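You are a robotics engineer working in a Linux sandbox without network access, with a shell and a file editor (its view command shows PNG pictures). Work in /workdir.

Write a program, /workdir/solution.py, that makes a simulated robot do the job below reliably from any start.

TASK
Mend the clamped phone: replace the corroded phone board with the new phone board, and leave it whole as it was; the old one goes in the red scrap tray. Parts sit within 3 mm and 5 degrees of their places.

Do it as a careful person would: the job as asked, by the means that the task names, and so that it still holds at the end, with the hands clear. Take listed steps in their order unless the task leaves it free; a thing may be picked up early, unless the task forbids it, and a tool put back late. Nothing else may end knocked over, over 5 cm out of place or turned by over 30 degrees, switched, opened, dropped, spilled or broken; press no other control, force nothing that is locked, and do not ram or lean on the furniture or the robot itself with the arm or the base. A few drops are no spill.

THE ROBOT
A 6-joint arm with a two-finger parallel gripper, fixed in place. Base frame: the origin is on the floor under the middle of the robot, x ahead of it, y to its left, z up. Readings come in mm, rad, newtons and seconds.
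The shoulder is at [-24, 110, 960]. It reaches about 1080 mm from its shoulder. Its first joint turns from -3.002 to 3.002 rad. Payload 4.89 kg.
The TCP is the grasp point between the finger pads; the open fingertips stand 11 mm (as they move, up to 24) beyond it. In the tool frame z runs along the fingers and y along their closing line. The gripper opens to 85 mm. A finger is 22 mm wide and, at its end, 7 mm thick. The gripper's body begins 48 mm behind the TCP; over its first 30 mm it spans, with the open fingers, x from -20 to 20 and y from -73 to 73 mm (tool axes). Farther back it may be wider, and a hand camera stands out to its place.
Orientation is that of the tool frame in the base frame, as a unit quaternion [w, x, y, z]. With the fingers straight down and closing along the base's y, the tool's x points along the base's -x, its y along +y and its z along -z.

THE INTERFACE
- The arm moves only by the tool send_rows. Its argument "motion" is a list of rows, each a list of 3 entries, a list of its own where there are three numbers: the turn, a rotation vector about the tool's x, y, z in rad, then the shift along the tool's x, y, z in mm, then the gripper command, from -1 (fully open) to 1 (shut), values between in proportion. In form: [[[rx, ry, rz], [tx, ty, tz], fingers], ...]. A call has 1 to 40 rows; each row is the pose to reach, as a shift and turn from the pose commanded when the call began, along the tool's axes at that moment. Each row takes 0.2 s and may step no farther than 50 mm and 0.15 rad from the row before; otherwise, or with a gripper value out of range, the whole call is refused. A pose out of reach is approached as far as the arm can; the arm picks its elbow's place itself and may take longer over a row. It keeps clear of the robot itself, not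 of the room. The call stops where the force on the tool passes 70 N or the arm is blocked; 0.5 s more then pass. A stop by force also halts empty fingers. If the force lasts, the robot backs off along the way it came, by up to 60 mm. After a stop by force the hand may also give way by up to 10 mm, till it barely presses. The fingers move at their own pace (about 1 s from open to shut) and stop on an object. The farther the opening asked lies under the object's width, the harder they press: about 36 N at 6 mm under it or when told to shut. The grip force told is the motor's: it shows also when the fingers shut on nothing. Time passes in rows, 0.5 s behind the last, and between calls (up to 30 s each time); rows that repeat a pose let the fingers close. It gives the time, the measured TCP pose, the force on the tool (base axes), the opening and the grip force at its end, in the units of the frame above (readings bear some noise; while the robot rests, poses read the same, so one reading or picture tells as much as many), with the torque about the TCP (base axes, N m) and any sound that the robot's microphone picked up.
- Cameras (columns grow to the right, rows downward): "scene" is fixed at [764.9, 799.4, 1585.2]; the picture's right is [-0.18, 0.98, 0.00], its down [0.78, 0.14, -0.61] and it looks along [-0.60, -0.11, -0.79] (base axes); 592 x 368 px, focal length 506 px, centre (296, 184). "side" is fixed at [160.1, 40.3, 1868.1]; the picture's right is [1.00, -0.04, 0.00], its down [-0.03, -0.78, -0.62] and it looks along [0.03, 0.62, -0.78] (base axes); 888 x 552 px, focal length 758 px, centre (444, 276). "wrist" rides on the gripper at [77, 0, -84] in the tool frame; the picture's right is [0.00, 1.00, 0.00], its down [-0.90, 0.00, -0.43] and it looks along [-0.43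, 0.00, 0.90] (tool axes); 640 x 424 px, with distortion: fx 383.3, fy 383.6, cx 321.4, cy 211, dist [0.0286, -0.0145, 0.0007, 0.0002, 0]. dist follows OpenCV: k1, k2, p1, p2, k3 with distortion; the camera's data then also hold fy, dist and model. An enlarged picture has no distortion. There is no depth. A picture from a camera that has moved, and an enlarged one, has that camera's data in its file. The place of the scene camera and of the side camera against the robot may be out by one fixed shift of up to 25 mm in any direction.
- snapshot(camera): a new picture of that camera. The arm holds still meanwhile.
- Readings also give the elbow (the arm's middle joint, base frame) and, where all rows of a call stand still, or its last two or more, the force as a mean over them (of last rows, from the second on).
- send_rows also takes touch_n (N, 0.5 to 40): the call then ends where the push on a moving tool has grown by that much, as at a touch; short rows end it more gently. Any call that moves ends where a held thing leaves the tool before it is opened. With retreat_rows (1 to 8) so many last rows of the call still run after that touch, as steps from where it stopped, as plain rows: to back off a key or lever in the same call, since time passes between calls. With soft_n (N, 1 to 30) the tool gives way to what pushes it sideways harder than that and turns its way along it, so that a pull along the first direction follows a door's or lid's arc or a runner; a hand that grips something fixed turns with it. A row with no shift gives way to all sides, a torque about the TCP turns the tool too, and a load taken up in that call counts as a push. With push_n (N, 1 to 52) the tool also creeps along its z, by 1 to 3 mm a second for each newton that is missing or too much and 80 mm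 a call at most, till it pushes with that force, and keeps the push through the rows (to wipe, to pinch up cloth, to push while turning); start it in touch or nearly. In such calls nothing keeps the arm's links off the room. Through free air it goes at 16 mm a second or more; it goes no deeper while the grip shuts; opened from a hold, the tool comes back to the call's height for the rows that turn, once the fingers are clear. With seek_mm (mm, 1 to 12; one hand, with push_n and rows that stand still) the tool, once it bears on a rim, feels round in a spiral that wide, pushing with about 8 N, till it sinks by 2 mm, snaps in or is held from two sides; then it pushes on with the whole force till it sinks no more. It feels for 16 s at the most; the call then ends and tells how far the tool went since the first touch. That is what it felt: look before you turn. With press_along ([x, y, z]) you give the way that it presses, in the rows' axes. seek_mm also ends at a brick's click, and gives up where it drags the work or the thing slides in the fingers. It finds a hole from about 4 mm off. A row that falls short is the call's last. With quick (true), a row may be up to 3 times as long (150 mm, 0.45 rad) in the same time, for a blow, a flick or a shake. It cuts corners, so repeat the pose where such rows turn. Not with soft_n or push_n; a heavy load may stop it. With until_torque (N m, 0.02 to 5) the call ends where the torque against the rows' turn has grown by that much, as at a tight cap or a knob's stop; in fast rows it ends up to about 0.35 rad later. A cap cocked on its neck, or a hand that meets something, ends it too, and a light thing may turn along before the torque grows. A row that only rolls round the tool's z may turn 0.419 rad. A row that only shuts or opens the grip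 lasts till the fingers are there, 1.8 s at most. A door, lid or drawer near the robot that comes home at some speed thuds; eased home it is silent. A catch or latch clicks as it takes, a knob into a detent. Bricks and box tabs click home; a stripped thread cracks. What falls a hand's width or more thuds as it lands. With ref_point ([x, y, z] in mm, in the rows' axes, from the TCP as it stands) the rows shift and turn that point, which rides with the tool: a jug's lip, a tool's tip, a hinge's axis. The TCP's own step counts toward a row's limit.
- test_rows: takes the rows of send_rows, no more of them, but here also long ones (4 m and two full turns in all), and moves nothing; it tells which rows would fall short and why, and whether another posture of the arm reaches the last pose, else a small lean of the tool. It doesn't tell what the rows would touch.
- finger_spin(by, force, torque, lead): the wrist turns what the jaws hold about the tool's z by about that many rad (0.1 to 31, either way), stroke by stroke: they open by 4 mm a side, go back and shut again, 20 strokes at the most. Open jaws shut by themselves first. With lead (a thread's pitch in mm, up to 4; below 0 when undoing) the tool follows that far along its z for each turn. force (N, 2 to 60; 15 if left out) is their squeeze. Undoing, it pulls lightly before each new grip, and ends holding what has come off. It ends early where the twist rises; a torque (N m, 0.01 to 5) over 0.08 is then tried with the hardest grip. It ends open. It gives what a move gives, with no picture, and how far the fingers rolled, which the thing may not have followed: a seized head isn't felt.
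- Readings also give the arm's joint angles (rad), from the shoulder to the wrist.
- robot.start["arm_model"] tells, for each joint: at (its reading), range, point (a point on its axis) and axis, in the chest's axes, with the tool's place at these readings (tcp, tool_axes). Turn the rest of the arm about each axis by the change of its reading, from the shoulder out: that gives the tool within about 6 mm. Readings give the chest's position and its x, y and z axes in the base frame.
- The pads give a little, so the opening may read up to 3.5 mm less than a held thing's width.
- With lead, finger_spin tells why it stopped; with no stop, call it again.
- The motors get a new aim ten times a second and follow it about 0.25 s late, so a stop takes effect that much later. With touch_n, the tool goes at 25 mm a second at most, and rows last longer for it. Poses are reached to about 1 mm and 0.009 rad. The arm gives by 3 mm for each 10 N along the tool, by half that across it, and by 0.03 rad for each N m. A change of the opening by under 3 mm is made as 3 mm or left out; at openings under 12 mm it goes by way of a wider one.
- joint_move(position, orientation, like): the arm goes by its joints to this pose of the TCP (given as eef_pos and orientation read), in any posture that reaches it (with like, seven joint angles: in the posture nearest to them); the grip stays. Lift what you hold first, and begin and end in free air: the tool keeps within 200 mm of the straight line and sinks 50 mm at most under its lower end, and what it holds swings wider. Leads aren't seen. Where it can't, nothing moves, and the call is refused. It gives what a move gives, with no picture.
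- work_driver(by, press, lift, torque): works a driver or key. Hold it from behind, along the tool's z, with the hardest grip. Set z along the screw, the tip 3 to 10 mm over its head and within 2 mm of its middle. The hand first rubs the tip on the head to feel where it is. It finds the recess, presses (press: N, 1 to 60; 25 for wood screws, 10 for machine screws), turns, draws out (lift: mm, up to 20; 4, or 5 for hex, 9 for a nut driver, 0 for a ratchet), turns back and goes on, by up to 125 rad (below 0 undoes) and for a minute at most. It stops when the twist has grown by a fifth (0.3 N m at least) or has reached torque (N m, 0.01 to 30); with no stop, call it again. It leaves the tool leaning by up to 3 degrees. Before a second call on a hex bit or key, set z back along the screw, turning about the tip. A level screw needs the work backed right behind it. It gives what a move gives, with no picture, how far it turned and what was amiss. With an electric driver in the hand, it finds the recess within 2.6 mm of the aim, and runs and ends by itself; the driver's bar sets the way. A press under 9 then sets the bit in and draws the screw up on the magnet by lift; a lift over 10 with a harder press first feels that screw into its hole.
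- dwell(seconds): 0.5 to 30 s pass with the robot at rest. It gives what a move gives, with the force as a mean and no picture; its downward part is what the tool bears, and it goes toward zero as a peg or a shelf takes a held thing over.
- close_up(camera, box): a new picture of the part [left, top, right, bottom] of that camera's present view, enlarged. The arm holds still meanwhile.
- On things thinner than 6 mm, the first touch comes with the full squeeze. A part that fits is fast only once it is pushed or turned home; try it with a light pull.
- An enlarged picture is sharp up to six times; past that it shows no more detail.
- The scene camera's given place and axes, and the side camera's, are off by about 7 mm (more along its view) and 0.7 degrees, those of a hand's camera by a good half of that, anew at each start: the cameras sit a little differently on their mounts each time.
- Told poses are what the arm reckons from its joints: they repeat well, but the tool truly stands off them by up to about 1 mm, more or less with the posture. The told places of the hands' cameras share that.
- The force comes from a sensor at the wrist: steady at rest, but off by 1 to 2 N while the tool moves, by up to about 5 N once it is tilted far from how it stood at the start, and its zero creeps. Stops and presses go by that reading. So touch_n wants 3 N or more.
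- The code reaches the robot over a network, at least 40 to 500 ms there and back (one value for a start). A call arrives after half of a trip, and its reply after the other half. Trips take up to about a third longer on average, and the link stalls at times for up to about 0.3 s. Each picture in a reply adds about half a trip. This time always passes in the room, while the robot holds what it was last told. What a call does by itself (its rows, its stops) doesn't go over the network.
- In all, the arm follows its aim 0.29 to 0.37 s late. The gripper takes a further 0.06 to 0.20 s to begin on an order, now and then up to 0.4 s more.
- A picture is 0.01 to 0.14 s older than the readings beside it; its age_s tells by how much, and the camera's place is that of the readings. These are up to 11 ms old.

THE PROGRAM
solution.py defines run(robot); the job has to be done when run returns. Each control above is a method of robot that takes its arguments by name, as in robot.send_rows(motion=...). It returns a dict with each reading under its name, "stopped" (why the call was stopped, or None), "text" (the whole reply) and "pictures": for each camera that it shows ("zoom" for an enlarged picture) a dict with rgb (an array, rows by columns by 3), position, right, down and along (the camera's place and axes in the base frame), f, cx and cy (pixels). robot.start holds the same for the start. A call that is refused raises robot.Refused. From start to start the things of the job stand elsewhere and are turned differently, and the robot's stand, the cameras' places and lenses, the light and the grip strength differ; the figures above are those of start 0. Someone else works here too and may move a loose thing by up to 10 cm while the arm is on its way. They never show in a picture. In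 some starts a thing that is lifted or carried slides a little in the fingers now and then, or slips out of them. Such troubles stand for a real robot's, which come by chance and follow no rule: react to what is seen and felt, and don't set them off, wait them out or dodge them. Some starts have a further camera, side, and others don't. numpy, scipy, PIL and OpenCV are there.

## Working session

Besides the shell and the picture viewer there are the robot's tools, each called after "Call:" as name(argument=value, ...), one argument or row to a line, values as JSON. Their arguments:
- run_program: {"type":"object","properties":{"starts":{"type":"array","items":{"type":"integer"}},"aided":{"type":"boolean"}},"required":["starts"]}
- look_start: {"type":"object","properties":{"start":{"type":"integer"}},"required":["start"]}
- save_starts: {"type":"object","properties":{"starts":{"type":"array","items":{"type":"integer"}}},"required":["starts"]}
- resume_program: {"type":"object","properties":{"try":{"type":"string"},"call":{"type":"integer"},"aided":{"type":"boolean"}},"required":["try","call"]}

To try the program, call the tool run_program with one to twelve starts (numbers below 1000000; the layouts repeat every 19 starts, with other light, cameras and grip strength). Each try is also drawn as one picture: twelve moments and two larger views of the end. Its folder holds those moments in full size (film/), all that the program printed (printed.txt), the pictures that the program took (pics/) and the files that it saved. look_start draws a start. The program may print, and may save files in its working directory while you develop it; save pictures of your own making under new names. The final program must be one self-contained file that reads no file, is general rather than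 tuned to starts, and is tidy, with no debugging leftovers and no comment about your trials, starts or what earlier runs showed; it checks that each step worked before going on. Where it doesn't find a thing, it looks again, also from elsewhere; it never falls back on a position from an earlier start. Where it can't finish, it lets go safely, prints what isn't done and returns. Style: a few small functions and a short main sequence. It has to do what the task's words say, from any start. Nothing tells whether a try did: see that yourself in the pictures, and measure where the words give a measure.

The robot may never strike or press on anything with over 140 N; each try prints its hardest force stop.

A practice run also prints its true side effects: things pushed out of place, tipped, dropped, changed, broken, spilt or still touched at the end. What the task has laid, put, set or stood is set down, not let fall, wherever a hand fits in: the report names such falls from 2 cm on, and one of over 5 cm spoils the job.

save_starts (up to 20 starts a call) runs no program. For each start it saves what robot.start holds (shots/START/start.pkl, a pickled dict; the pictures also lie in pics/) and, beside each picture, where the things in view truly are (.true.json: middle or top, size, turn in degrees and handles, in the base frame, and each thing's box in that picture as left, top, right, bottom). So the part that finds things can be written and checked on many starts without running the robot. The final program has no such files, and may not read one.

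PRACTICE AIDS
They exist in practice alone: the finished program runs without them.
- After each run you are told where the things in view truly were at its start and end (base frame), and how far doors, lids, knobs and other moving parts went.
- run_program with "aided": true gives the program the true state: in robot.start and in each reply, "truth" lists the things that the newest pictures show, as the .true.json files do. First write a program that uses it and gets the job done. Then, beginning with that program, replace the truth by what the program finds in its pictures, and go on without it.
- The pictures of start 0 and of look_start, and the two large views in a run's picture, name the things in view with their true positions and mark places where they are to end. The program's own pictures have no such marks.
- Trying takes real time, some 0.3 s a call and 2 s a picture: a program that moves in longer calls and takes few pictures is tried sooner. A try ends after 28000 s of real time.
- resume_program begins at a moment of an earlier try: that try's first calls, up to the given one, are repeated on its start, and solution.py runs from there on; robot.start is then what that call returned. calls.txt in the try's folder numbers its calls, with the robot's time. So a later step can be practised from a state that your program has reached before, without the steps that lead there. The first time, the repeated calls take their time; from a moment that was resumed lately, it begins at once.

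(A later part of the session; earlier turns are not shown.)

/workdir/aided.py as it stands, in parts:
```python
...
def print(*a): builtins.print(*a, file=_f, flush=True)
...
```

```bash
cd /workdir && ls && cat aided.py && cat lib.py && ls runs
```

```text
aided.py
body.py
lib.py
mont.py
pics
rot.py
runs
shots
solution.py
start0
view
import numpy as np, cv2, pickle
from scipy.spatial.transform import Rotation as Rot
np.set_printoptions(precision=1, suppress=True, linewidth=200)
Z = np.array([0, 0, 1.0])
def quat_R(q): return Rot.from_quat([q[1], q[2], q[3], q[0]]).as_matrix()
def down(yaw, pitch=0.0):
    c, s = np.cos(yaw), np.sin(yaw)
    return np.array([[-c, -s, 0], [-s, c, 0], [0, 0, -1.0]]) @ Rot.from_rotvec([0, pitch, 0]).as_matrix()
def G(w): return float(np.clip(1 - 2 * w / 85.0, -1, 1))
def tip(w): return np.sqrt(57.5 ** 2 - (37 - (85 - w) / 2) ** 2) - 33
class Drop(Exception): pass
LOG = []
import builtins
_f = open("log.txt", "w")
def print(*a): builtins.print(*a, file=_f, flush=True)
class Arm:
    def __init__(self, robot):
        self.robot = robot; r = robot.start; self.last = r
        self.p = np.array(r["eef_pos"], float); self.R = quat_R(r["orientation"]); self.grip = -1; self.held = None
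    def send(self, rows, p, R, tag, **kw):
        r = self.last = self.robot.send_rows(motion=rows, **kw)
        m = np.array(r["eef_pos"], float)
        if r["stopped"] or "push_n" in kw:
            if r["stopped"] and "row's line" in r["stopped"]:
                d = p - self.p; self.p = self.p + d * ((m - self.p) @ d) / (d @ d); self.R = R
            else: self.p, self.R = m, quat_R(r["orientation"])
        else: self.p, self.R = np.array(p, float), R
        heard = [l for l in r["text"].split("\n") if l.startswith("heard")]
        print(f"  {tag:8s} t={r['t']:.1f} p={m} err={m - p} F={r['ft_force']} w={r['gripper_width']} g={r['grasp_force']} {(r['stopped'] or '')[:50]} {heard}")
        if self.held and r["gripper_width"] < self.held - 4:
            self.held = None
            print("DROP in", tag, r["stopped"], "t since grasp", round(r["t"] - self.t0, 1))
            raise Drop
        return r
    def go(self, p, R=None, w=None, step=30.0, hold=1, tag="go", **kw):
        R = self.R if R is None else R; p = np.array(p, float)
        if w is not None: self.grip = G(w)
        d = self.R.T @ (p - self.p); v = Rot.from_matrix(self.R.T @ R).as_rotvec()
        n = min(38, int(max(1, np.ceil(np.linalg.norm(d) / step), np.ceil(np.linalg.norm(v) / 0.12))))
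        rows = [[(v * k / n).tolist(), (d * k / n).tolist(), self.grip] for k in range(1, n + 1)]
        return self.send(rows + [rows[-1]] * hold, p, R, tag, **kw)
    def fingers(self, w):
        self.grip = G(w)
        return self.send([[[0, 0, 0], [0, 0, 0], self.grip]] * 2, self.p, self.R, f"fing{w}")
    def snap(self, tag, cam="wrist"):
        r = self.robot.snapshot(camera=cam)
        pic = dict(r["pictures"][cam]); pic["rgb"] = cv2.imencode(".png", pic["rgb"])[1]
        LOG.append(dict(tag=tag, cam=cam, pic=pic, truth=r["truth"], p=self.last["eef_pos"], q=self.last["orientation"], w=self.last["gripper_width"], t=self.last["t"]))
        for t in r["truth"]:
            if "centre" in t: 
                if t["name"] in W and not self.held and np.linalg.norm(np.subtract(W[t["name"]]["centre"], t["centre"])) > 2.5 and t["name"] not in MOVED: print("MOVED", t["name"], W[t["name"]]["centre"], W[t["name"]]["yaw"], "->", t["centre"], t["yaw"], "t", self.last["t"], tag)
                W[t["name"]] = t
                if not self.held: MOVED.discard(t["name"])
            else: W["tray"] = dict(t, centre=t["top"])
W = {}; MOVED = set()
COVER, SPK, BAT, FRAME, OLD, NEW = "ribbed phone cover", "loudspeaker module", "thick battery", "inner frame", "corroded phone board", "new phone board"
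# width, height, tip above the bottom, seat u, seat bottom z
P = {COVER: (56, 13, 2, 0, 775), SPK: (36, 10, 3, 37.5, 775), BAT: (42, 10, 1.5, -18, 775), FRAME: (56, 8.5, -4, 0, 770.3), OLD: (44, 4, -3.5, 0, 768), NEW: (44, 4, -3.5, 0, 768)}
def yawof(t):
    return np.radians(t["yaw"])
def pick(a, name):
    w, h, dz, _, _ = P[name]
    if name not in W: MOVED.add(name)
    W.setdefault(name, dict(W[FRAME], centre=C + P[name][3] * np.array([np.cos(YAW), np.sin(YAW), 0])))
    for k in range(3):
        t = W[name]
        a.go([*a.p[:2], max(a.p[2], 835)]); a.go([*t["centre"][:2], 835], down(yawof(t)), w=85, hold=2)
        a.snap("pre " + name)
        if np.linalg.norm(np.subtract(W[name]["centre"], t["centre"])) < 3: break
    t = W[name]
    if t["tilt"] > 3: print("TILTED", t)
    z = max(t["centre"][2] - h / 2 + dz, 750.8) + tip(w)
    a.go([*t["centre"][:2], z + 18], w=w + 12)
    r = a.go([*t["centre"][:2], z], step=4, touch_n=4, tag="down")
    if r["stopped"]: a.go(a.p + Z)
    r = a.fingers(0)
    if abs(r["gripper_width"] - w) > 2:
        print("BAD GRASP"); a.fingers(w + 12); a.go([*a.p[:2], 835]); raise Drop
    MOVED.add(name)
    a.held = w; a.t0 = r["t"]; off = a.p[2] - (t["centre"][2] - h / 2)
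    a.go(a.p + 12 * Z, step=2.5, hold=0, tag="pull")
    a.go([*a.p[:2], 793 + off], hold=2, tag="lift")
    a.snap("lifted " + name)
    return off
def inhand(a, name, tag):
    a.snap(tag + " " + name); t = W[name]
    rel = np.array(t["centre"]) - a.p
    print("   in hand", name, rel, t["tilt"])
    return rel
def put(a, name, xy, yaw, floor):
    off = pick(a, name)
    a.go([*xy, a.p[2]], down(yaw), hold=2, tag="carry")
    rel = inhand(a, name, "over")
    if abs(-rel[2] + P[name][1] / 2 - off) > 1.6 or W[name]["tilt"] > 1: print("SLID", name, -rel[2] + P[name][1] / 2 - off, W[name]["tilt"])
    a.go([*xy, floor + off + 12], tag="lower")
    a.go([*xy, floor + off - 4 if name != OLD else 762.5 + tip(44)], step=2.5, touch_n=3, tag="touch")
    a.held = None
    a.fingers(P[name][0] + (8 if name != OLD else 3.5))
    a.go([*xy, 835], hold=2); a.snap("put " + name); print("  put", W[name]["centre"], W[name]["yaw"])
def seat(a, name, c, yaw):
    off = pick(a, name); w, h, dz, su, sz = P[name]
    xy = c[:2] + su * np.array([np.cos(yaw), np.sin(yaw)])
    a.go([*xy, a.p[2]], down(yaw), hold=2, tag="carry")
    rel = inhand(a, name, "over")
    if abs(-rel[2] + h / 2 - off) > 1.6 or W[name]["tilt"] > 1: print("SLID", name, -rel[2] + h / 2 - off, W[name]["tilt"])
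    xy = xy - rel[:2] * 0.7; off = -rel[2] + h / 2
    a.go([*xy, sz + off + 12], tag="lower")
    a.go([*xy, sz + off - 3], step=2, touch_n=3, tag="touch")
    print("   contact above seat", round(a.last["eef_pos"][2] - sz - off, 1))
    if name != NEW and a.last["eef_pos"][2] - sz - off < 4.2:
        r = a.send([[[0, 0, 0], [0, 0, 0], 1]] * 4, a.p, a.R, "push", push_n=30)
        if "snap" not in r["text"]: print("NO SNAP", name)
    a.held = None
    a.fingers(w + 8)
    a.go([*a.p[:2], 835], down(yaw), hold=2); a.snap("seated " + name)
    if abs(W[name]["centre"][2] - h / 2 - sz) > 1.1: print("NOT SEATED", W[name]); raise Drop
def attempt(a, f, name, *args):
    for k in range(3):
        try: return f(a, name, *args)
        except Drop:
            a.held = None
            a.go([*a.p[:2], 850], down(np.arctan2(-a.R[1, 0], -a.R[0, 0])), w=85, hold=3); a.snap("dropped " + name); a.snap("dropped " + name, "scene")
            p = a.p.copy()
            a.go(p + [50, -50, 0], hold=2); a.snap("dropped " + name)
            a.go(p + [-50, 30, 10], hold=2); a.snap("dropped " + name)
            t = W[name]; d = np.array(t["centre"]) - C; u = np.array([np.cos(YAW), np.sin(YAW)])
            print("LANDED", name, "u,v,z", round(d[:2] @ u), round(d[1] * u[0] - d[0] * u[1]), t["centre"][2], "yaw", t["yaw"], "tilt", t["tilt"])
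            if t["tilt"] > 20: break
    raise SystemExit
def job(a):
    global C, YAW
    for t in a.robot.start["truth"]:
        W[t["name"] if "centre" in t else "tray"] = t if "centre" in t else dict(t, centre=t["top"])
    a.snap("start", "scene")
    c = C = np.array(W[COVER]["centre"]); yaw = YAW = yawof(W[COVER])
    u = np.array([np.cos(yaw), np.sin(yaw), 0]); v = np.array([-u[1], u[0], 0]); c0 = c * [1, 1, 0]
    a.go([*(a.p[:2] * min(1, 500 / np.hypot(*a.p[:2]))), 1080])
    a.go([*(c[:2] * 550 / np.hypot(*c[:2])), 1050], down(yaw), hold=2); a.snap("high")
    a.go(c0 - 60 * u + 950 * Z, hold=2); a.snap("survey")
    a.go(c0 - 40 * u - 200 * v + 950 * Z, hold=2); a.snap("survey")
    a.go(c0 + 900 * Z, hold=2); a.snap("cal")
    a.go(c0 + 850 * Z, down(yaw + 1.4), hold=2); a.snap("cal")
    a.go(c0 + 840 * Z, down(yaw), hold=2); a.snap("cal")
    a.go(c0 + 850 * Z, down(yaw - 1.4), hold=2); a.snap("cal")
    a.go(c0 + 840 * Z - 40 * u, down(yaw, 0), hold=2); a.snap("cal")
    a.go(c0 + 820 * Z - 20 * u, w=15)
    a.go(c0 + 805 * Z - 20 * u, step=2, touch_n=3, tag="topz"); print("TOPZ", a.last["eef_pos"][2] - tip(a.last["gripper_width"]))
    LOG.append(dict(tag="topz", z=a.last["eef_pos"][2] - tip(a.last["gripper_width"])))
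    du = 40 if np.hypot(*c[:2]) < 850 else 10
    spots = {COVER: (du + 30, -200), SPK: (du - 20, -105), BAT: (du + 20, -290), FRAME: (du + 30, 0)}
    spots = {COVER: (du + 10, -270), SPK: (du - 25, -180), BAT: (du + 45, -180), FRAME: (du, -100)}
    for n in (COVER, SPK, BAT, FRAME):
        attempt(a, put, n, (c + spots[n][0] * u + spots[n][1] * v)[:2], yaw, 750)
    t = W["tray"]; ty = (yawof(t) - yaw + np.pi / 2) % np.pi - np.pi / 2 + yaw
    a.go([*t["centre"][:2], 850], down(ty), w=85, hold=2); a.snap("tray"); t = W["tray"]
    attempt(a, put, OLD, t["centre"][:2], ty, 754)
    for n in (NEW, FRAME, BAT, SPK, COVER):
        attempt(a, seat, n, c, yaw)
    a.go(c0 + 900 * Z, w=85); a.snap("end"); print("DONE")
def run(robot):
    try: job(Arm(robot))
    except SystemExit: print("GAVE UP")
    finally: pickle.dump(LOG, open("log.pkl", "wb"))
import numpy as np, cv2, pickle, builtins
_f = open("log.txt", "w")
def print(*a): builtins.print(*a, file=_f, flush=True)
from scipy.spatial.transform import Rotation as Rot
np.set_printoptions(precision=2, suppress=True, linewidth=200)

def quat_R(q):
    return Rot.from_quat([q[1], q[2], q[3], q[0]]).as_matrix()

def down(yaw, pitch=0.0):
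    c, s = np.cos(yaw), np.sin(yaw)
    R = np.array([[-c, -s, 0], [-s, c, 0], [0, 0, -1.0]])
    return R @ Rot.from_rotvec([0, pitch, 0]).as_matrix()

def G(w): return float(np.clip(1 - 2 * w / 85.0, -1, 1))
def tip(w): return np.sqrt(57.5 ** 2 - (37 - (85 - w) / 2) ** 2) - 33

class Arm:
    def __init__(self, robot):
        self.robot = robot
        self.take(robot.start)
        self.grip = G(robot.start["gripper_width"])
    def take(self, r, tag=""):
        self.last = r
        self.p = np.array(r["eef_pos"], float)
        self.R = quat_R(r["orientation"])
        extra = [l for l in r["text"].split("\n") if not l.startswith(("t:", "eef_pos", "orientation", "ft_force", "wrist_torque", "gripper_width", "grasp_force", "joint", "elbow", "chest"))]
        yaw = np.degrees(np.arctan2(-self.R[1, 0], -self.R[0, 0]))
        print(f"{tag:10s} t={r['t']:.1f} p={self.p} yaw={yaw:.2f} tilt={np.degrees(self.R[:2,2])} F={r['ft_force']} T={r['wrist_torque']} w={r['gripper_width']} g={r['grasp_force']} {[e[:110] for e in extra]}")
        return r
    def go(self, p, R=None, grip=None, step=40.0, hold=1, tag="go", **kw):
        R = self.R if R is None else R
        if grip is not None: self.grip = grip
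        d = self.R.T @ (np.asarray(p, float) - self.p)
        w = Rot.from_matrix(self.R.T @ R).as_rotvec()
        n = int(max(1, np.ceil(np.linalg.norm(d) / step), np.ceil(np.linalg.norm(w) / 0.12)))
        n = min(n, 40 - hold)
        rows = [[(w * k / n).tolist(), (d * k / n).tolist(), self.grip] for k in range(1, n + 1)]
        rows += [rows[-1]] * hold
        return self.take(self.robot.send_rows(motion=rows[:40], **kw), tag)
    def fingers(self, w, n=3):
        self.grip = G(w)
        return self.take(self.robot.send_rows(motion=[[[0, 0, 0], [0, 0, 0], self.grip]] * n), f"fingers {w}")

def zoom_at(robot, pic, P, half_mm, cam="wrist"):
    d = np.asarray(P) - pic["position"]; z = d @ pic["along"]
    x = pic["cx"] + pic["f"] * (d @ pic["right"]) / z; y = pic["cy"] + pic["f"] * (d @ pic["down"]) / z
    h = pic["f"] * half_mm / z
    H, W = pic["rgb"].shape[:2]
    box = [max(0, x - h), max(0, y - h * .66), min(W, x + h), min(H, y + h * .66)]
    return robot.close_up(camera=cam, box=[int(v) for v in box])
def snap(robot, cam="wrist"):
    return robot.snapshot(camera=cam)["pictures"][cam]
Z = np.array([0, 0, 1.0])
002_start0
003_start8
004_start8
005_start8
006_start8
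007_start8
008_start8
009_start8
012_start0
012_start8
012_start9
013_start0
013_start8
013_start9
014_start0
014_start8
014_start9
015_start8
016_start1
016_start10
016_start11
016_start12
016_start13
016_start14
016_start2
016_start3
016_start4
016_start5
016_start6
016_start7
```

```bash
cd /workdir && cat runs/016_start13/log.txt | head -80; cat mont.py rot.py
```

```text
  go       t=2.1 p=[ -24.3  453.4 1080. ] err=[-0.1  0.1  0. ] F=[-0.7, 0.0, -0.8] w=85.1 g=0.1  []
  go       t=5.3 p=[ 226.5  502.  1050. ] err=[0.4 0.6 0. ] F=[0.0, 0.0, 1.0] w=85.1 g=0.1  []
  go       t=9.1 p=[321.4 764.8 949.6] err=[-0.2  0.2 -0.4] F=[0.2, -0.4, 0.1] w=85.1 g=0.0  []
  go       t=12.3 p=[477.  637.6 949.4] err=[-0.1  0.3 -0.6] F=[0.1, 0.3, -0.3] w=85.1 g=0.1  []
  go       t=15.6 p=[363.5 807.5 899.8] err=[-0.5  0.5 -0.2] F=[0.0, -0.4, 0.2] w=85.1 g=0.0  []
  go       t=19.8 p=[363.4 807.3 850.3] err=[-0.6  0.3  0.3] F=[0.0, -0.4, 0.3] w=85.1 g=0.0  []
  go       t=24.0 p=[363.7 807.4 840.1] err=[-0.3  0.4  0.1] F=[-0.7, -0.7, 0.4] w=85.1 g=0.0  []
  go       t=28.2 p=[363.7 807.6 850.4] err=[-0.3  0.6  0.4] F=[0.0, -0.4, 0.4] w=85.1 g=0.0  []
  go       t=32.5 p=[335.  779.3 839.7] err=[-0.7  0.6 -0.3] F=[0.1, -0.4, 0.9] w=85.1 g=0.1  []
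  go       t=34.9 p=[349.9 793.4 820.2] err=[0.  0.5 0.2] F=[-0.3, 0.0, 0.4] w=14.7 g=0.0  []
  topz     t=37.1 p=[350.  793.6 811.9] err=[0.1 0.7 6.9] F=[0.3, -0.1, 0.4] w=14.7 g=0.1 stopped in row 7: the force on the tool changed by []
TOPZ 787.4297685753746
  go       t=38.5 p=[349.9 793.5 835. ] err=[0.  0.6 0. ] F=[0.1, -0.1, -0.8] w=14.7 g=0.0  []
  go       t=40.8 p=[363.8 807.  834.8] err=[-0.2  0.  -0.2] F=[-0.7, -1.1, -0.1] w=85.1 g=0.1  []
  go       t=42.6 p=[364.  807.4 814.6] err=[0.  0.4 0.2] F=[0.1, -0.5, 0.7] w=68.5 g=0.1  []
  down     t=44.7 p=[364.  807.1 796.9] err=[0.  0.1 0.5] F=[0.4, -0.5, 0.1] w=68.5 g=0.1  []
  fing0    t=47.1 p=[363.9 807.1 797.2] err=[-0.1  0.1  0.8] F=[0.6, -0.7, 2.2] w=56.0 g=35.3  []
  pull     t=49.1 p=[363.9 807.3 808.6] err=[-0.1  0.3  0.2] F=[0.6, -0.3, -0.3] w=56.0 g=35.0  ['heard: pop']
  lift     t=50.6 p=[364.1 807.2 815.1] err=[0.1 0.2 0.2] F=[0.2, 0.5, -0.1] w=56.0 g=35.0  []
  carry    t=54.4 p=[568.5 630.7 815.1] err=[-0.6  0.5  0.2] F=[0.5, -0.3, 0.0] w=56.0 g=35.3  []
   in hand ribbed phone cover [ -0.1  -0.2 -15.9] 0
  lower    t=56.4 p=[568.7 630.6 783.9] err=[-0.4  0.4 -0. ] F=[-0.1, 0.2, -0.4] w=56.0 g=35.2  []
  touch    t=58.7 p=[569.  630.9 772.2] err=[-0.1  0.7  4.3] F=[-0.8, -0.6, 0.2] w=56.0 g=35.8 stopped in row 8: the force on the tool changed by []
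  fing64   t=60.4 p=[569.  631.  772.2] err=[-0.1  0.8  0. ] F=[-0.5, -0.2, 0.1] w=64.0 g=0.1  []
  go       t=62.4 p=[569.1 631.  835.3] err=[0.  0.8 0.3] F=[-0.9, -1.1, -0.5] w=64.0 g=0.2  []
  put [569.0, 630.0, 756.0] 45.0
  go       t=64.2 p=[569.1 631.  835.2] err=[0.  0.8 0.2] F=[-0.6, -0.7, -0.8] w=64.0 g=0.1  []
  go       t=67.7 p=[390.4 834.3 835.1] err=[-0.1  0.8  0.1] F=[0.0, -0.3, -0.3] w=85.1 g=0.0  []
  go       t=69.5 p=[391.5 834.5 819.5] err=[0.5 0.5 0.4] F=[0.3, -0.3, 0.8] w=48.0 g=0.0  []
  down     t=71.7 p=[391.3 834.5 801.2] err=[0.3 0.5 0.1] F=[0.9, -0.3, 0.4] w=48.0 g=0.0  []
  fing0    t=73.6 p=[391.3 834.6 801.5] err=[0.3 0.6 0.4] F=[0.2, -0.1, 0.4] w=36.0 g=36.3  []
  pull     t=75.6 p=[391.4 834.7 812.9] err=[ 0.4  0.7 -0.2] F=[0.4, -0.1, -0.1] w=36.0 g=35.6  ['heard: pop']
  lift     t=77.1 p=[391.3 834.7 818.9] err=[ 0.3  0.7 -0.2] F=[0.8, -0.5, -0.1] w=36.0 g=35.6  []
  carry    t=80.3 p=[480.4 669.9 819.3] err=[-0.3  0.8  0.2] F=[-0.6, -0.2, 0.2] w=36.0 g=35.5  []
   in hand loudspeaker module [ -0.7  -0.1 -22.1] 0
  lower    t=82.4 p=[480.8 670.  788.1] err=[ 0.1  0.9 -0. ] F=[-0.6, -0.8, -0.2] w=36.0 g=36.1  []
  touch    t=84.7 p=[481.  670.2 776.9] err=[0.3 1.1 4.8] F=[0.5, 0.0, 1.1] w=36.0 g=35.5 stopped in row 7: the force on the tool changed by []
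  fing44   t=86.4 p=[481.  670.2 776.9] err=[0.3 1.1 0. ] F=[0.4, -0.4, 1.0] w=44.8 g=0.1  []
  go       t=88.2 p=[480.9 670.1 834.5] err=[ 0.2  1.  -0.5] F=[0.1, -0.3, -0.4] w=44.8 g=0.1  []
  put [481.0, 669.0, 755.0] 45.0
  go       t=90.2 p=[480.9 670.1 834.5] err=[ 0.2  1.  -0.5] F=[0.4, -0.4, -0.4] w=44.8 g=0.1  []
  go       t=93.0 p=[350.8 794.7 835. ] err=[-0.2  0.7  0. ] F=[0.4, -0.3, -0.6] w=84.8 g=0.0  []
  go       t=94.8 p=[351.1 794.8 816.6] err=[ 0.1  0.8 -0.3] F=[0.0, -0.3, 0.0] w=54.1 g=0.2  []
  down     t=96.9 p=[351.1 794.7 798.7] err=[ 0.1  0.7 -0.2] F=[0.7, -0.3, 0.5] w=54.1 g=0.0  []
  fing0    t=98.7 p=[351.2 794.6 798.9] err=[0.2 0.6 0. ] F=[0.4, -0.3, 1.0] w=41.9 g=34.0  []
  pull     t=100.7 p=[351.1 794.8 810.7] err=[ 0.1  0.8 -0.2] F=[0.1, -0.3, -1.1] w=41.9 g=34.5  ['heard: pop']
  lift     t=102.2 p=[351.3 794.7 816.9] err=[0.3 0.7 0. ] F=[-0.3, -0.3, -1.2] w=41.9 g=34.8  []
  carry    t=105.4 p=[529.6 719.4 816.2] err=[-0.6  0.8 -0.7] F=[-0.4, -0.3, -0.8] w=41.9 g=34.8  []
   in hand thick battery [ -0.2   0.4 -19.9] 0
  lower    t=107.5 p=[530.2 719.6 785.5] err=[ 0.   1.  -0.4] F=[0.4, -0.5, -0.2] w=41.9 g=34.2  []
  touch    t=109.8 p=[530.3 719.9 774. ] err=[0.1 1.3 4.1] F=[-0.2, -0.3, 0.7] w=41.9 g=34.3 stopped in row 8: the force on the tool changed by []
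  fing50   t=111.5 p=[530.3 719.9 774.1] err=[0.1 1.3 0.1] F=[-0.1, -0.1, 0.2] w=49.9 g=0.1  []
  go       t=113.5 p=[530.6 719.9 835.1] err=[0.4 1.3 0.1] F=[-0.4, -0.7, -0.6] w=49.9 g=0.0  []
  put [531.0, 719.0, 755.0] 45.0
  go       t=115.3 p=[530.6 719.8 835. ] err=[0.4 1.2 0. ] F=[-0.2, -0.4, -0.6] w=49.9 g=0.0  []
  go       t=118.1 p=[364.1 807.9 834.9] err=[ 0.1  0.9 -0.1] F=[-0.6, -1.0, 0.0] w=85.1 g=0.0  []
  go       t=120.1 p=[364.4 807.8 803.2] err=[ 0.4  0.8 -0.5] F=[-0.2, -0.8, 0.7] w=68.0 g=0.2  []
  down     t=122.2 p=[364.2 808.  785.8] err=[0.2 1.  0.1] F=[0.0, 0.7, 0.4] w=68.0 g=0.0  []
  fing0    t=124.2 p=[364.2 808.  786. ] err=[0.2 1.  0.3] F=[0.1, -3.8, 0.7] w=56.0 g=35.1  []
  pull     t=126.1 p=[364.5 808.6 797.6] err=[ 0.5  1.6 -0.1] F=[-0.2, -0.1, -0.9] w=56.0 g=35.5  ['heard: pop']
  lift     t=127.7 p=[364.4 808.4 808.8] err=[ 0.4  1.4 -0.1] F=[0.8, -0.5, -0.6] w=56.0 g=35.4  []
  carry    t=130.4 p=[442.4 744.5 809. ] err=[0.6 1.1 0.1] F=[0.0, -0.4, 0.0] w=56.0 g=35.1  []
   in hand inner frame [  0.2  -0.4 -11.9] 0
  lower    t=132.4 p=[442.3 744.8 778. ] err=[0.5 1.4 0.1] F=[0.3, -0.6, 0.9] w=56.0 g=35.4  []
  touch    t=134.3 p=[442.1 744.8 770.1] err=[0.3 1.4 8.2] F=[-0.1, -0.3, 0.2] w=56.0 g=34.9 stopped in row 6: the force on the tool changed by []
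  fing64   t=135.9 p=[442.1 744.8 770.1] err=[0.3 1.4 0. ] F=[-0.1, -0.4, -0.1] w=64.8 g=0.1  []
  go       t=137.8 p=[442.2 744.7 835. ] err=[0.4 1.3 0. ] F=[0.1, -0.4, -0.4] w=64.8 g=0.1  []
  put [442.0, 744.0, 754.0] 45.0
  go       t=141.5 p=[185.2 716.6 850.1] err=[0.2 1.6 0.1] F=[0.0, -0.6, 0.2] w=84.8 g=0.0  []
  go       t=143.3 p=[185.3 716.5 850. ] err=[0.3 1.5 0. ] F=[-0.3, -0.4, 0.2] w=84.8 g=0.0  []
  go       t=146.1 p=[364.6 808.2 834.9] err=[ 0.6  1.2 -0.1] F=[-0.1, -0.9, -0.1] w=84.8 g=0.0  []
  go       t=148.1 p=[364.5 808.5 804.7] err=[0.5 1.5 0.1] F=[0.5, 0.1, 0.7] w=56.0 g=0.0  []
  down     t=150.3 p=[364.7 808.6 786.4] err=[ 0.7  1.6 -0.2] F=[-0.2, 0.3, 0.5] w=56.0 g=0.0  []
  fing0    t=152.1 p=[364.7 808.6 786.5] err=[ 0.7  1.6 -0.1] F=[0.1, 0.2, 0.4] w=44.0 g=34.7  []
  pull     t=154.0 p=[364.7 808.4 798.3] err=[ 0.7  1.4 -0.3] F=[0.4, 0.0, 0.0] w=44.0 g=34.9  []
  lift     t=155.5 p=[364.7 808.7 811.5] err=[ 0.7  1.7 -0.1] F=[0.5, -0.5, -0.1] w=44.0 g=34.9  []
  carry    t=158.7 p=[185.1 716.5 812.5] err=[0.1 1.5 0.9] F=[0.5, 0.2, 0.1] w=44.0 g=34.8  []
   in hand corroded phone board [ -1.    0.  -15.6] 0
  lower    t=160.5 p=[185.6 716.7 785.2] err=[0.6 1.7 0.6] F=[-0.2, 0.1, 0.4] w=44.0 g=34.9  []
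  touch    t=161.9 p=[185.6 716.7 785.3] err=[0.6 1.7 0.7] F=[-0.2, -0.1, 0.5] w=44.0 g=35.1  []
import sys, cv2, numpy as np
out=sys.argv[1]; cols=int(sys.argv[2]); fs=sys.argv[3:]
ims=[cv2.imread(f) for f in fs]
H=max(i.shape[0] for i in ims); W=max(i.shape[1] for i in ims)
T=[]
for f,i in zip(fs,ims):
    t=np.zeros((H,W,3),np.uint8); t[:i.shape[0],:i.shape[1]]=i
    cv2.putText(t,'/'.join(f.split('/')[-3:]).replace('/pics',''),(3,14),0,0.45,(0,0,255),1); T.append(t)
while len(T)%cols: T.append(T[0]*0)
cv2.imwrite(out,np.vstack([np.hstack(T[i:i+cols]) for i in range(0,len(T),cols)]))
import sys, cv2, numpy as np
out=sys.argv[1]; cols=int(sys.argv[2]); fs=sys.argv[3:]
T=[]
for f in fs:
    t=cv2.resize(cv2.imread(f)[::-1,::-1],(640,424))
    cv2.putText(t,'/'.join(f.split('/')[-3:]).replace('/pics',''),(3,14),0,0.45,(0,0,255),1); T.append(t)
while len(T)%cols: T.append(T[0]*0)
cv2.imwrite(out,np.vstack([np.hstack(T[i:i+cols]) for i in range(0,len(T),cols)]))
```

```bash
cd /workdir && sed -n 80,200p runs/016_start13/log.txt | cut -c1-170 | tail -60; ls runs/016_start13 runs/016_start13/pics | head -80
```

```text
  fing0    t=201.6 p=[442.3 745.6 771.4] err=[0.3 1.6 0.7] F=[0.0, -0.8, 1.3] w=56.0 g=35.6  []
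  pull     t=203.6 p=[442.  745.4 782.6] err=[ 0.   1.4 -0.1] F=[-0.3, -0.3, -0.5] w=56.0 g=35.5  []
  lift     t=205.4 p=[442.2 745.7 814.2] err=[0.2 1.7 0.2] F=[0.1, -0.4, -0.4] w=56.0 g=35.3  []
  carry    t=208.0 p=[364.5 808.7 813.6] err=[ 0.5  1.7 -0.4] F=[-0.1, -1.0, 0.2] w=56.0 g=35.4  []
   in hand inner frame [  0.   0. -17.] 0
  lower    t=209.8 p=[364.7 808.3 803.3] err=[ 0.7  1.3 -0.2] F=[-0.3, -0.5, 0.1] w=56.0 g=34.9  []
  touch    t=212.3 p=[364.9 808.6 792.8] err=[0.9 1.6 4.3] F=[-0.2, -0.7, 0.8] w=56.0 g=35.5 stopped in row 9: the force on the tool changed by []
   contact above seat 1.3
  push     t=214.1 p=[364.7 808.3 791.2] err=[ 0.7  1.3 -1.6] F=[-4.2, -9.5, 27.2] w=56.0 g=36.0  ['heard: snap']
  fing64   t=216.6 p=[364.7 808.3 791.3] err=[0.  0.  0.1] F=[0.6, -1.2, 0.2] w=64.8 g=0.1  []
  go       t=218.4 p=[364.8 808.2 820.1] err=[  0.1  -0.1 -14.9] F=[0.6, -1.4, 0.0] w=64.8 g=0.1  []
  go       t=220.2 p=[364.8 808.3 820.1] err=[  0.1   0.  -14.9] F=[0.4, -1.4, -0.1] w=64.8 g=0.1  []
  go       t=222.9 p=[530.9 719.3 819.7] err=[ -0.1   0.3 -15.3] F=[-0.4, 0.0, -0.2] w=84.8 g=0.1  []
  go       t=225.0 p=[530.9 719.3 776.4] err=[ -0.1   0.3 -15.5] F=[-0.7, -0.5, 0.0] w=54.1 g=0.0  []
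  down     t=226.7 p=[531.2 719.5 770.5] err=[ 0.2  0.5 -3.4] F=[0.2, -0.5, 0.7] w=54.1 g=0.1 stopped in row 4: the force on the tool changed by []
  go       t=228.0 p=[530.9 719.3 771.5] err=[-0.1  0.3  0. ] F=[-0.2, 0.0, -0.1] w=54.1 g=0.0  []
  fing0    t=230.4 p=[531.1 718.9 772.5] err=[ 0.1 -0.1  1. ] F=[-0.2, -1.1, 2.8] w=41.9 g=35.3  []
  pull     t=232.4 p=[530.8 718.7 783.2] err=[-0.2 -0.3 -0.3] F=[-0.2, -0.5, -1.1] w=41.9 g=34.5  []
  lift     t=234.2 p=[530.8 718.6 814.1] err=[-0.2 -0.4 -0.4] F=[0.3, 0.4, -0.8] w=41.9 g=35.3  []
  carry    t=237.5 p=[351.4 794.4 813.9] err=[ 0.1  0.1 -0.6] F=[0.7, -1.1, -0.2] w=41.9 g=34.8  []
   in hand thick battery [  0.7  -0.3 -21.5] 0
SLID thick battery 5.0 0
  lower    t=239.2 p=[351.4 794.4 813.7] err=[ 0.6 -0.1  0.2] F=[0.2, -0.6, -0.2] w=41.9 g=34.9  []
  touch    t=241.8 p=[350.7 794.9 801.3] err=[-0.1  0.4  2.8] F=[-0.5, -0.2, 1.4] w=41.9 g=35.4 stopped in row 9: the force on the tool changed by []
   contact above seat -0.2
  push     t=243.6 p=[351.2 794.6 800.3] err=[ 0.4  0.1 -1. ] F=[-3.9, -7.5, 27.4] w=41.9 g=35.3  ['heard: snap']
  fing50   t=246.0 p=[351.2 794.5 800.2] err=[ 0.  -0.1 -0.1] F=[-0.2, -0.5, 0.4] w=49.9 g=0.1  []
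  go       t=247.8 p=[351.  794.5 819.7] err=[ -0.2  -0.1 -15.3] F=[-0.8, -0.5, 0.4] w=49.9 g=0.0  []
  go       t=249.6 p=[351.  794.5 819.6] err=[ -0.2  -0.1 -15.4] F=[-0.8, -0.5, 0.2] w=49.9 g=0.1  []
  go       t=252.4 p=[480.6 669.  819.9] err=[ -0.4   0.  -15.1] F=[-0.3, -0.5, 0.8] w=85.1 g=0.1  []
  go       t=254.4 p=[480.9 669.7 779.4] err=[ -0.1   0.7 -14.7] F=[-0.2, -0.6, 0.6] w=48.0 g=0.1  []
  down     t=256.0 p=[480.8 669.2 771.4] err=[-0.2  0.2 -4.7] F=[1.1, -0.9, 0.7] w=48.0 g=0.2 stopped in row 4: the force on the tool changed by []
  go       t=257.4 p=[480.6 669.3 772.3] err=[-0.4  0.3 -0.1] F=[0.4, -1.2, -0.4] w=48.0 g=0.1  []
  fing0    t=259.4 p=[480.8 669.5 773.4] err=[-0.2  0.5  1. ] F=[0.0, -1.3, 2.6] w=36.0 g=35.7  []
  pull     t=261.4 p=[480.9 669.3 784.3] err=[-0.1  0.3 -0.1] F=[0.0, -0.3, -0.5] w=36.0 g=35.7  []
  lift     t=263.1 p=[480.6 669.  815.2] err=[-0.4  0.  -0.2] F=[-0.1, -0.7, -0.7] w=36.0 g=35.6  []
  carry    t=266.3 p=[390.  833.4 814.8] err=[-0.5 -0.1 -0.6] F=[-0.1, -0.4, -0.4] w=36.0 g=36.0  []
   in hand loudspeaker module [ -0.5  -0.5 -18.4] 0
  lower    t=268.2 p=[390.7 834.4 809.5] err=[-0.2  0.5 -0.9] F=[-0.2, -0.5, 0.3] w=36.0 g=35.8  []
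  touch    t=270.4 p=[390.5 834.4 800.4] err=[-0.4  0.5  5. ] F=[0.0, -0.7, 1.3] w=36.0 g=35.6 stopped in row 7: the force on the tool changed by []
   contact above seat 2.0
  push     t=272.2 p=[390.4 834.4 799.6] err=[-0.5  0.5 -0.8] F=[-4.0, -5.1, 27.2] w=36.0 g=35.7  []
NO SNAP loudspeaker module
  fing44   t=274.8 p=[390.3 834.4 800.1] err=[-0.1  0.   0.5] F=[-0.3, -1.2, 0.9] w=44.8 g=0.0  []
  go       t=276.5 p=[390.7 834.5 818.4] err=[  0.3   0.1 -16.6] F=[-0.1, -0.9, -0.4] w=44.8 g=0.0  []
  go       t=278.3 p=[390.7 834.5 818.4] err=[  0.3   0.1 -16.6] F=[0.0, -1.0, -0.5] w=44.8 g=0.0  []
  go       t=281.7 p=[569.2 630.  820. ] err=[  0.2   0.  -15. ] F=[0.1, -0.2, 0.3] w=84.8 g=0.2  []
  go       t=283.7 p=[569.2 629.9 773.7] err=[  0.2  -0.1 -15.7] F=[-0.2, -0.3, 0.2] w=68.0 g=0.0  []
  down     t=285.3 p=[569.2 630.  766.9] err=[ 0.2  0.  -4.5] F=[-0.2, -0.9, 0.8] w=68.0 g=0.0 stopped in row 4: the force on the tool changed by []
  go       t=286.7 p=[569.1 629.9 768.1] err=[ 0.1 -0.1  0.2] F=[-0.8, -0.1, -0.5] w=68.0 g=0.1  []
  fing0    t=289.1 p=[569.1 629.6 770.2] err=[ 0.1 -0.4  2.3] F=[1.0, -0.6, 3.3] w=56.0 g=34.5  []
  pull     t=291.1 p=[569.  629.4 779.8] err=[ 0.  -0.6 -0.1] F=[-0.1, -1.4, -0.8] w=56.0 g=34.7  []
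  lift     t=292.9 p=[569.1 629.6 812. ] err=[ 0.1 -0.4  0.6] F=[0.0, -0.4, 0.2] w=56.0 g=34.7  []
  carry    t=297.3 p=[410.1 770.3 833.4] err=[ 46.1 -36.7  22. ] F=[20.0, -24.8, 24.2] w=15.7 g=35.9 stopped in row 12: the force on the tool passed it []
DROP in carry stopped in row 12: the force on the tool passed its limit at 76 N (the readings are from after the stop); the commanded pose is now the measured one t since
  go       t=299.1 p=[401.  774.8 839.2] err=[ -9.1   4.5 -10.8] F=[-0.4, -1.0, -0.2] w=85.1 g=0.0  []
  go       t=301.9 p=[451.7 724.7 836.2] err=[ -8.4   4.4 -13.8] F=[0.3, -0.6, 0.5] w=85.1 g=0.0  []
  go       t=304.7 p=[351.5 804.6 850.3] err=[-8.6  4.3 -9.7] F=[0.2, -1.3, -0.4] w=85.1 g=0.1  []
LANDED ribbed phone cover u,v,z 2 -49 770.0 yaw 45.0 tilt 31
GAVE UP
runs/016_start13:
calls.txt
film
film.png
log.pkl
log.txt
pics
printed.txt
solution.py

runs/016_start13/pics:
000_scene.json
000_scene.png
000_side.json
000_side.png
000_wrist.json
000_wrist.png
001_scene.json
001_scene.png
005_wrist.json
005_wrist.png
007_wrist.json
007_wrist.png
010_wrist.json
010_wrist.png
012_wrist.json
012_wrist.png
015_wrist.json
015_wrist.png
017_wrist.json
017_wrist.png
020_wrist.json
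020_wrist.png
022_wrist.json
022_wrist.png
029_wrist.json
029_wrist.png
036_wrist.json
036_wrist.png
039_wrist.json
039_wrist.png
045_wrist.json
045_wrist.png
049_wrist.json
049_wrist.png
056_wrist.json
056_wrist.png
059_wrist.json
059_wrist.png
065_wrist.json
065_wrist.png
069_wrist.json
069_wrist.png
076_wrist.json
076_wrist.png
079_wrist.json
079_wrist.png
085_wrist.json
085_wrist.png
089_wrist.json
089_wrist.png
096_wrist.json
096_wrist.png
098_wrist.json
098_wrist.png
104_wrist.json
104_wrist.png
107_wrist.json
107_wrist.png
110_wrist.json
110_wrist.png
117_wrist.json
117_wrist.png
120_wrist.json
120_wrist.png
125_wrist.json
125_wrist.png
129_wrist.json
129_wrist.png
136_wrist.json
```

```bash
cd /workdir && python -c "
import pickle
L=pickle.load(open('runs/016_start13/log.pkl','rb'))
for e in L[-8:]:
    print(e['tag'],e.get('p'),e.get('w'),[(t['name'],t.get('centre'),t.get('yaw'),t.get('tilt')) for t in e['truth'] if 'cover' in t['name'] or 'speaker' in t['name']])
print(L[3]['truth'])
"; tail -12 runs/016_start13/calls.txt | cut -c1-400; grep -A3 push runs/014_start8/log.txt | cut -c1-150; grep -B12 -A3 "NO SNAP" runs/016_start1/log.txt | cut -c1-150
```

```text
over loudspeaker module [390.0, 833.4, 814.8] 36.0 [('loudspeaker module', [390.0, 833.0, 797.0], 45.0, 0), ('ribbed phone cover', [569.0, 630.0, 756.0], 45.0, 0)]
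seated loudspeaker module [390.7, 834.5, 818.4] 44.8 [('loudspeaker module', [391.0, 834.0, 781.0], 45.0, 0), ('ribbed phone cover', [569.0, 630.0, 756.0], 45.0, 0)]
pre ribbed phone cover [569.2, 630.0, 820.0] 84.8 [('ribbed phone cover', [569.0, 630.0, 756.0], 45.0, 0)]
lifted ribbed phone cover [569.1, 629.6, 812.0] 56.0 [('ribbed phone cover', [570.0, 629.0, 798.0], 45.0, 0)]
dropped ribbed phone cover [401.0, 774.8, 839.2] 85.1 [('loudspeaker module', [391.0, 834.0, 781.0], 45.0, 0), ('ribbed phone cover', [400.0, 774.0, 770.0], 45.0, 31)]
dropped ribbed phone cover [401.0, 774.8, 839.2] 85.1 [('loudspeaker module', [391.0, 834.0, 781.0], 45.0, 0), ('ribbed phone cover', [400.0, 774.0, 770.0], 45.0, 31)]
dropped ribbed phone cover [451.7, 724.7, 836.2] 85.1 [('loudspeaker module', [391.0, 834.0, 781.0], 45.0, 0), ('ribbed phone cover', [400.0, 774.0, 770.0], 45.0, 31)]
dropped ribbed phone cover [351.5, 804.6, 850.3] 85.1 [('loudspeaker module', [391.0, 834.0, 781.0], 45.0, 0), ('ribbed phone cover', [400.0, 774.0, 770.0], 45.0, 31)]
[{'name': 'new phone board', 'centre': [337.0, 609.0, 763.0], 'size': [124.0, 44.0, 4.0], 'yaw': 39.0, 'tilt': 0, 'foot_top_z': [761.0, 765.0]}, {'name': 'inner frame', 'centre': [364.0, 807.0, 774.0], 'size': [135.0, 56.0, 8.0], 'yaw': 45.0, 'tilt': 0, 'foot_top_z': [770.0, 779.0]}, {'name': 'ribbed phone cover', 'centre': [364.0, 807.0, 781.0], 'size': [135.0, 56.0, 13.0], 'yaw': 45.0, 'tilt': 0, 'foot_top_z': [775.0, 788.0]}, {'name': 'red scrap tray', 'top': [185.0, 715.0, 754.0], 'size': [152.0, 76.0], 'yaw': 34.0}, {'name': 'red scrap tray', 'centre': [185.0, 715.0, 760.0], 'size': [160.0, 84.0, 20.0], 'yaw': 34.0, 'tilt': 0, 'foot_top_z': [750.0, 770.0]}, {'name': 'tall cell comb', 'centre': [590.0, 969.0, 762.0], 'size': [96.0,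 46.0, 24.0], 'yaw': 135.0, 'tilt': 0, 'foot_top_z': [750.0, 774.0]}]
178 289.1 s send_rows
179 291.1 s send_rows
180 292.9 s send_rows
181 293.2 s snapshot
182 297.3 s send_rows
183 299.1 s send_rows
184 299.4 s snapshot
185 299.8 s snapshot
186 301.9 s send_rows
187 302.2 s snapshot
188 304.7 s send_rows
189 305.0 s snapshot
  push     t=181.2 p=[364.1 665.7 790.7] err=[ 0.1 -1.  -1.3] F=[-5.6, -7.6, 28.1] w=56.2 g=31.6  ['heard: snap']
  fing64   t=183.6 p=[364.1 665.7 790.7] err=[0. 0. 0.] F=[0.1, 0.2, 0.3] w=64.0 g=0.1  []
  go       t=185.1 p=[364.6 665.7 822. ] err=[  0.5   0.  -13. ] F=[-0.1, -0.2, -0.2] w=64.0 g=0.2  []
  go       t=186.4 p=[364.6 665.7 821.9] err=[  0.5   0.  -13.1] F=[-0.2, -0.1, -0.3] w=64.0 g=0.1  []
--
  push     t=227.1 p=[390.6 692.6 800.9] err=[ 0.4  0.4 -1.3] F=[-4.5, -6.5, 28.4] w=35.9 g=31.9  ['heard: snap']
  fing44   t=229.2 p=[390.6 692.6 800.9] err=[0. 0. 0.] F=[-0.2, 0.3, 0.2] w=44.1 g=0.2  []
  go       t=230.8 p=[390.5 692.5 820.8] err=[ -0.1  -0.1 -14.2] F=[-0.3, 0.0, -0.1] w=44.1 g=0.0  []
  go       t=232.1 p=[390.5 692.5 820.7] err=[ -0.1  -0.1 -14.3] F=[-0.2, 0.1, -0.3] w=44.1 g=0.0  []
--
  push     t=252.5 p=[364.1 665.5 794.5] err=[ 0.1 -1.2 -1.4] F=[-5.4, -8.5, 28.1] w=56.2 g=31.7  ['heard: snap']
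  fing64   t=255.1 p=[364.1 665.5 794.5] err=[0. 0. 0.] F=[0.2, -0.2, 0.3] w=64.0 g=0.0  []
  go       t=256.7 p=[364.1 665.8 821.9] err=[  0.    0.3 -13.1] F=[-0.4, 0.4, -0.3] w=64.0 g=0.1  []
  go       t=258.4 p=[364.1 666.8 887.3] err=[  0.1   0.8 -12.7] F=[-0.1, 0.2, -0.6] w=85.0 g=0.1  []
  go       t=250.9 p=[467.2 653.5 779.3] err=[  0.2  -0.5 -14.8] F=[0.1, 1.0, 0.6] w=48.0 g=0.1  []
  down     t=252.7 p=[467.3 653.9 771.1] err=[ 0.3 -0.1 -5. ] F=[-0.3, 0.0, 0.6] w=48.0 g=0.0 stopped in row 5: the force on the tool changed by []
  go       t=254.0 p=[467.5 653.8 772. ] err=[ 0.5 -0.2 -0.1] F=[-0.5, 0.0, 0.4] w=48.0 g=0.1  []
  fing0    t=256.0 p=[467.6 653.8 772.7] err=[ 0.6 -0.2  0.6] F=[-0.3, 0.0, 2.4] w=36.0 g=36.6  []
  pull     t=257.9 p=[467.4 653.7 783.8] err=[ 0.4 -0.3 -0.3] F=[0.1, 0.0, -0.2] w=36.0 g=36.8  []
  lift     t=259.7 p=[467.5 653.8 814.5] err=[ 0.5 -0.2 -0.6] F=[-0.5, -0.2, -0.5] w=36.0 g=36.2  []
  carry    t=262.9 p=[356.5 797.2 814.5] err=[ 1.  -0.3 -0.6] F=[1.0, -0.4, 0.0] w=36.0 g=36.6  []
   in hand loudspeaker module [  0.5  -0.5 -18.1] 0
  lower    t=264.6 p=[355.7 797.8 809.9] err=[ 0.5 -0.1 -0.2] F=[-0.6, -0.5, 0.6] w=36.0 g=37.0  []
  touch    t=266.9 p=[355.9 798.1 799.7] err=[0.7 0.2 4.6] F=[-0.6, 1.2, 1.1] w=36.0 g=36.8 stopped in row 8: the force on the tool changed by []
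   contact above seat 1.6
  push     t=268.7 p=[356.2 798.1 799.2] err=[ 1.   0.2 -0.5] F=[-4.9, -3.8, 29.0] w=36.0 g=36.9  []
NO SNAP loudspeaker module
  fing44   t=271.1 p=[356.  798.1 799.8] err=[-0.2  0.   0.6] F=[-0.9, -0.1, 0.4] w=44.8 g=0.1  []
  go       t=272.8 p=[356.  798.1 818.9] err=[ -0.2   0.  -16.1] F=[-0.2, -0.5, -0.7] w=44.8 g=0.0  []
  go       t=274.5 p=[356.1 798.1 818.9] err=[ -0.1   0.  -16.1] F=[-0.2, -1.0, -0.9] w=44.8 g=0.1  []
```

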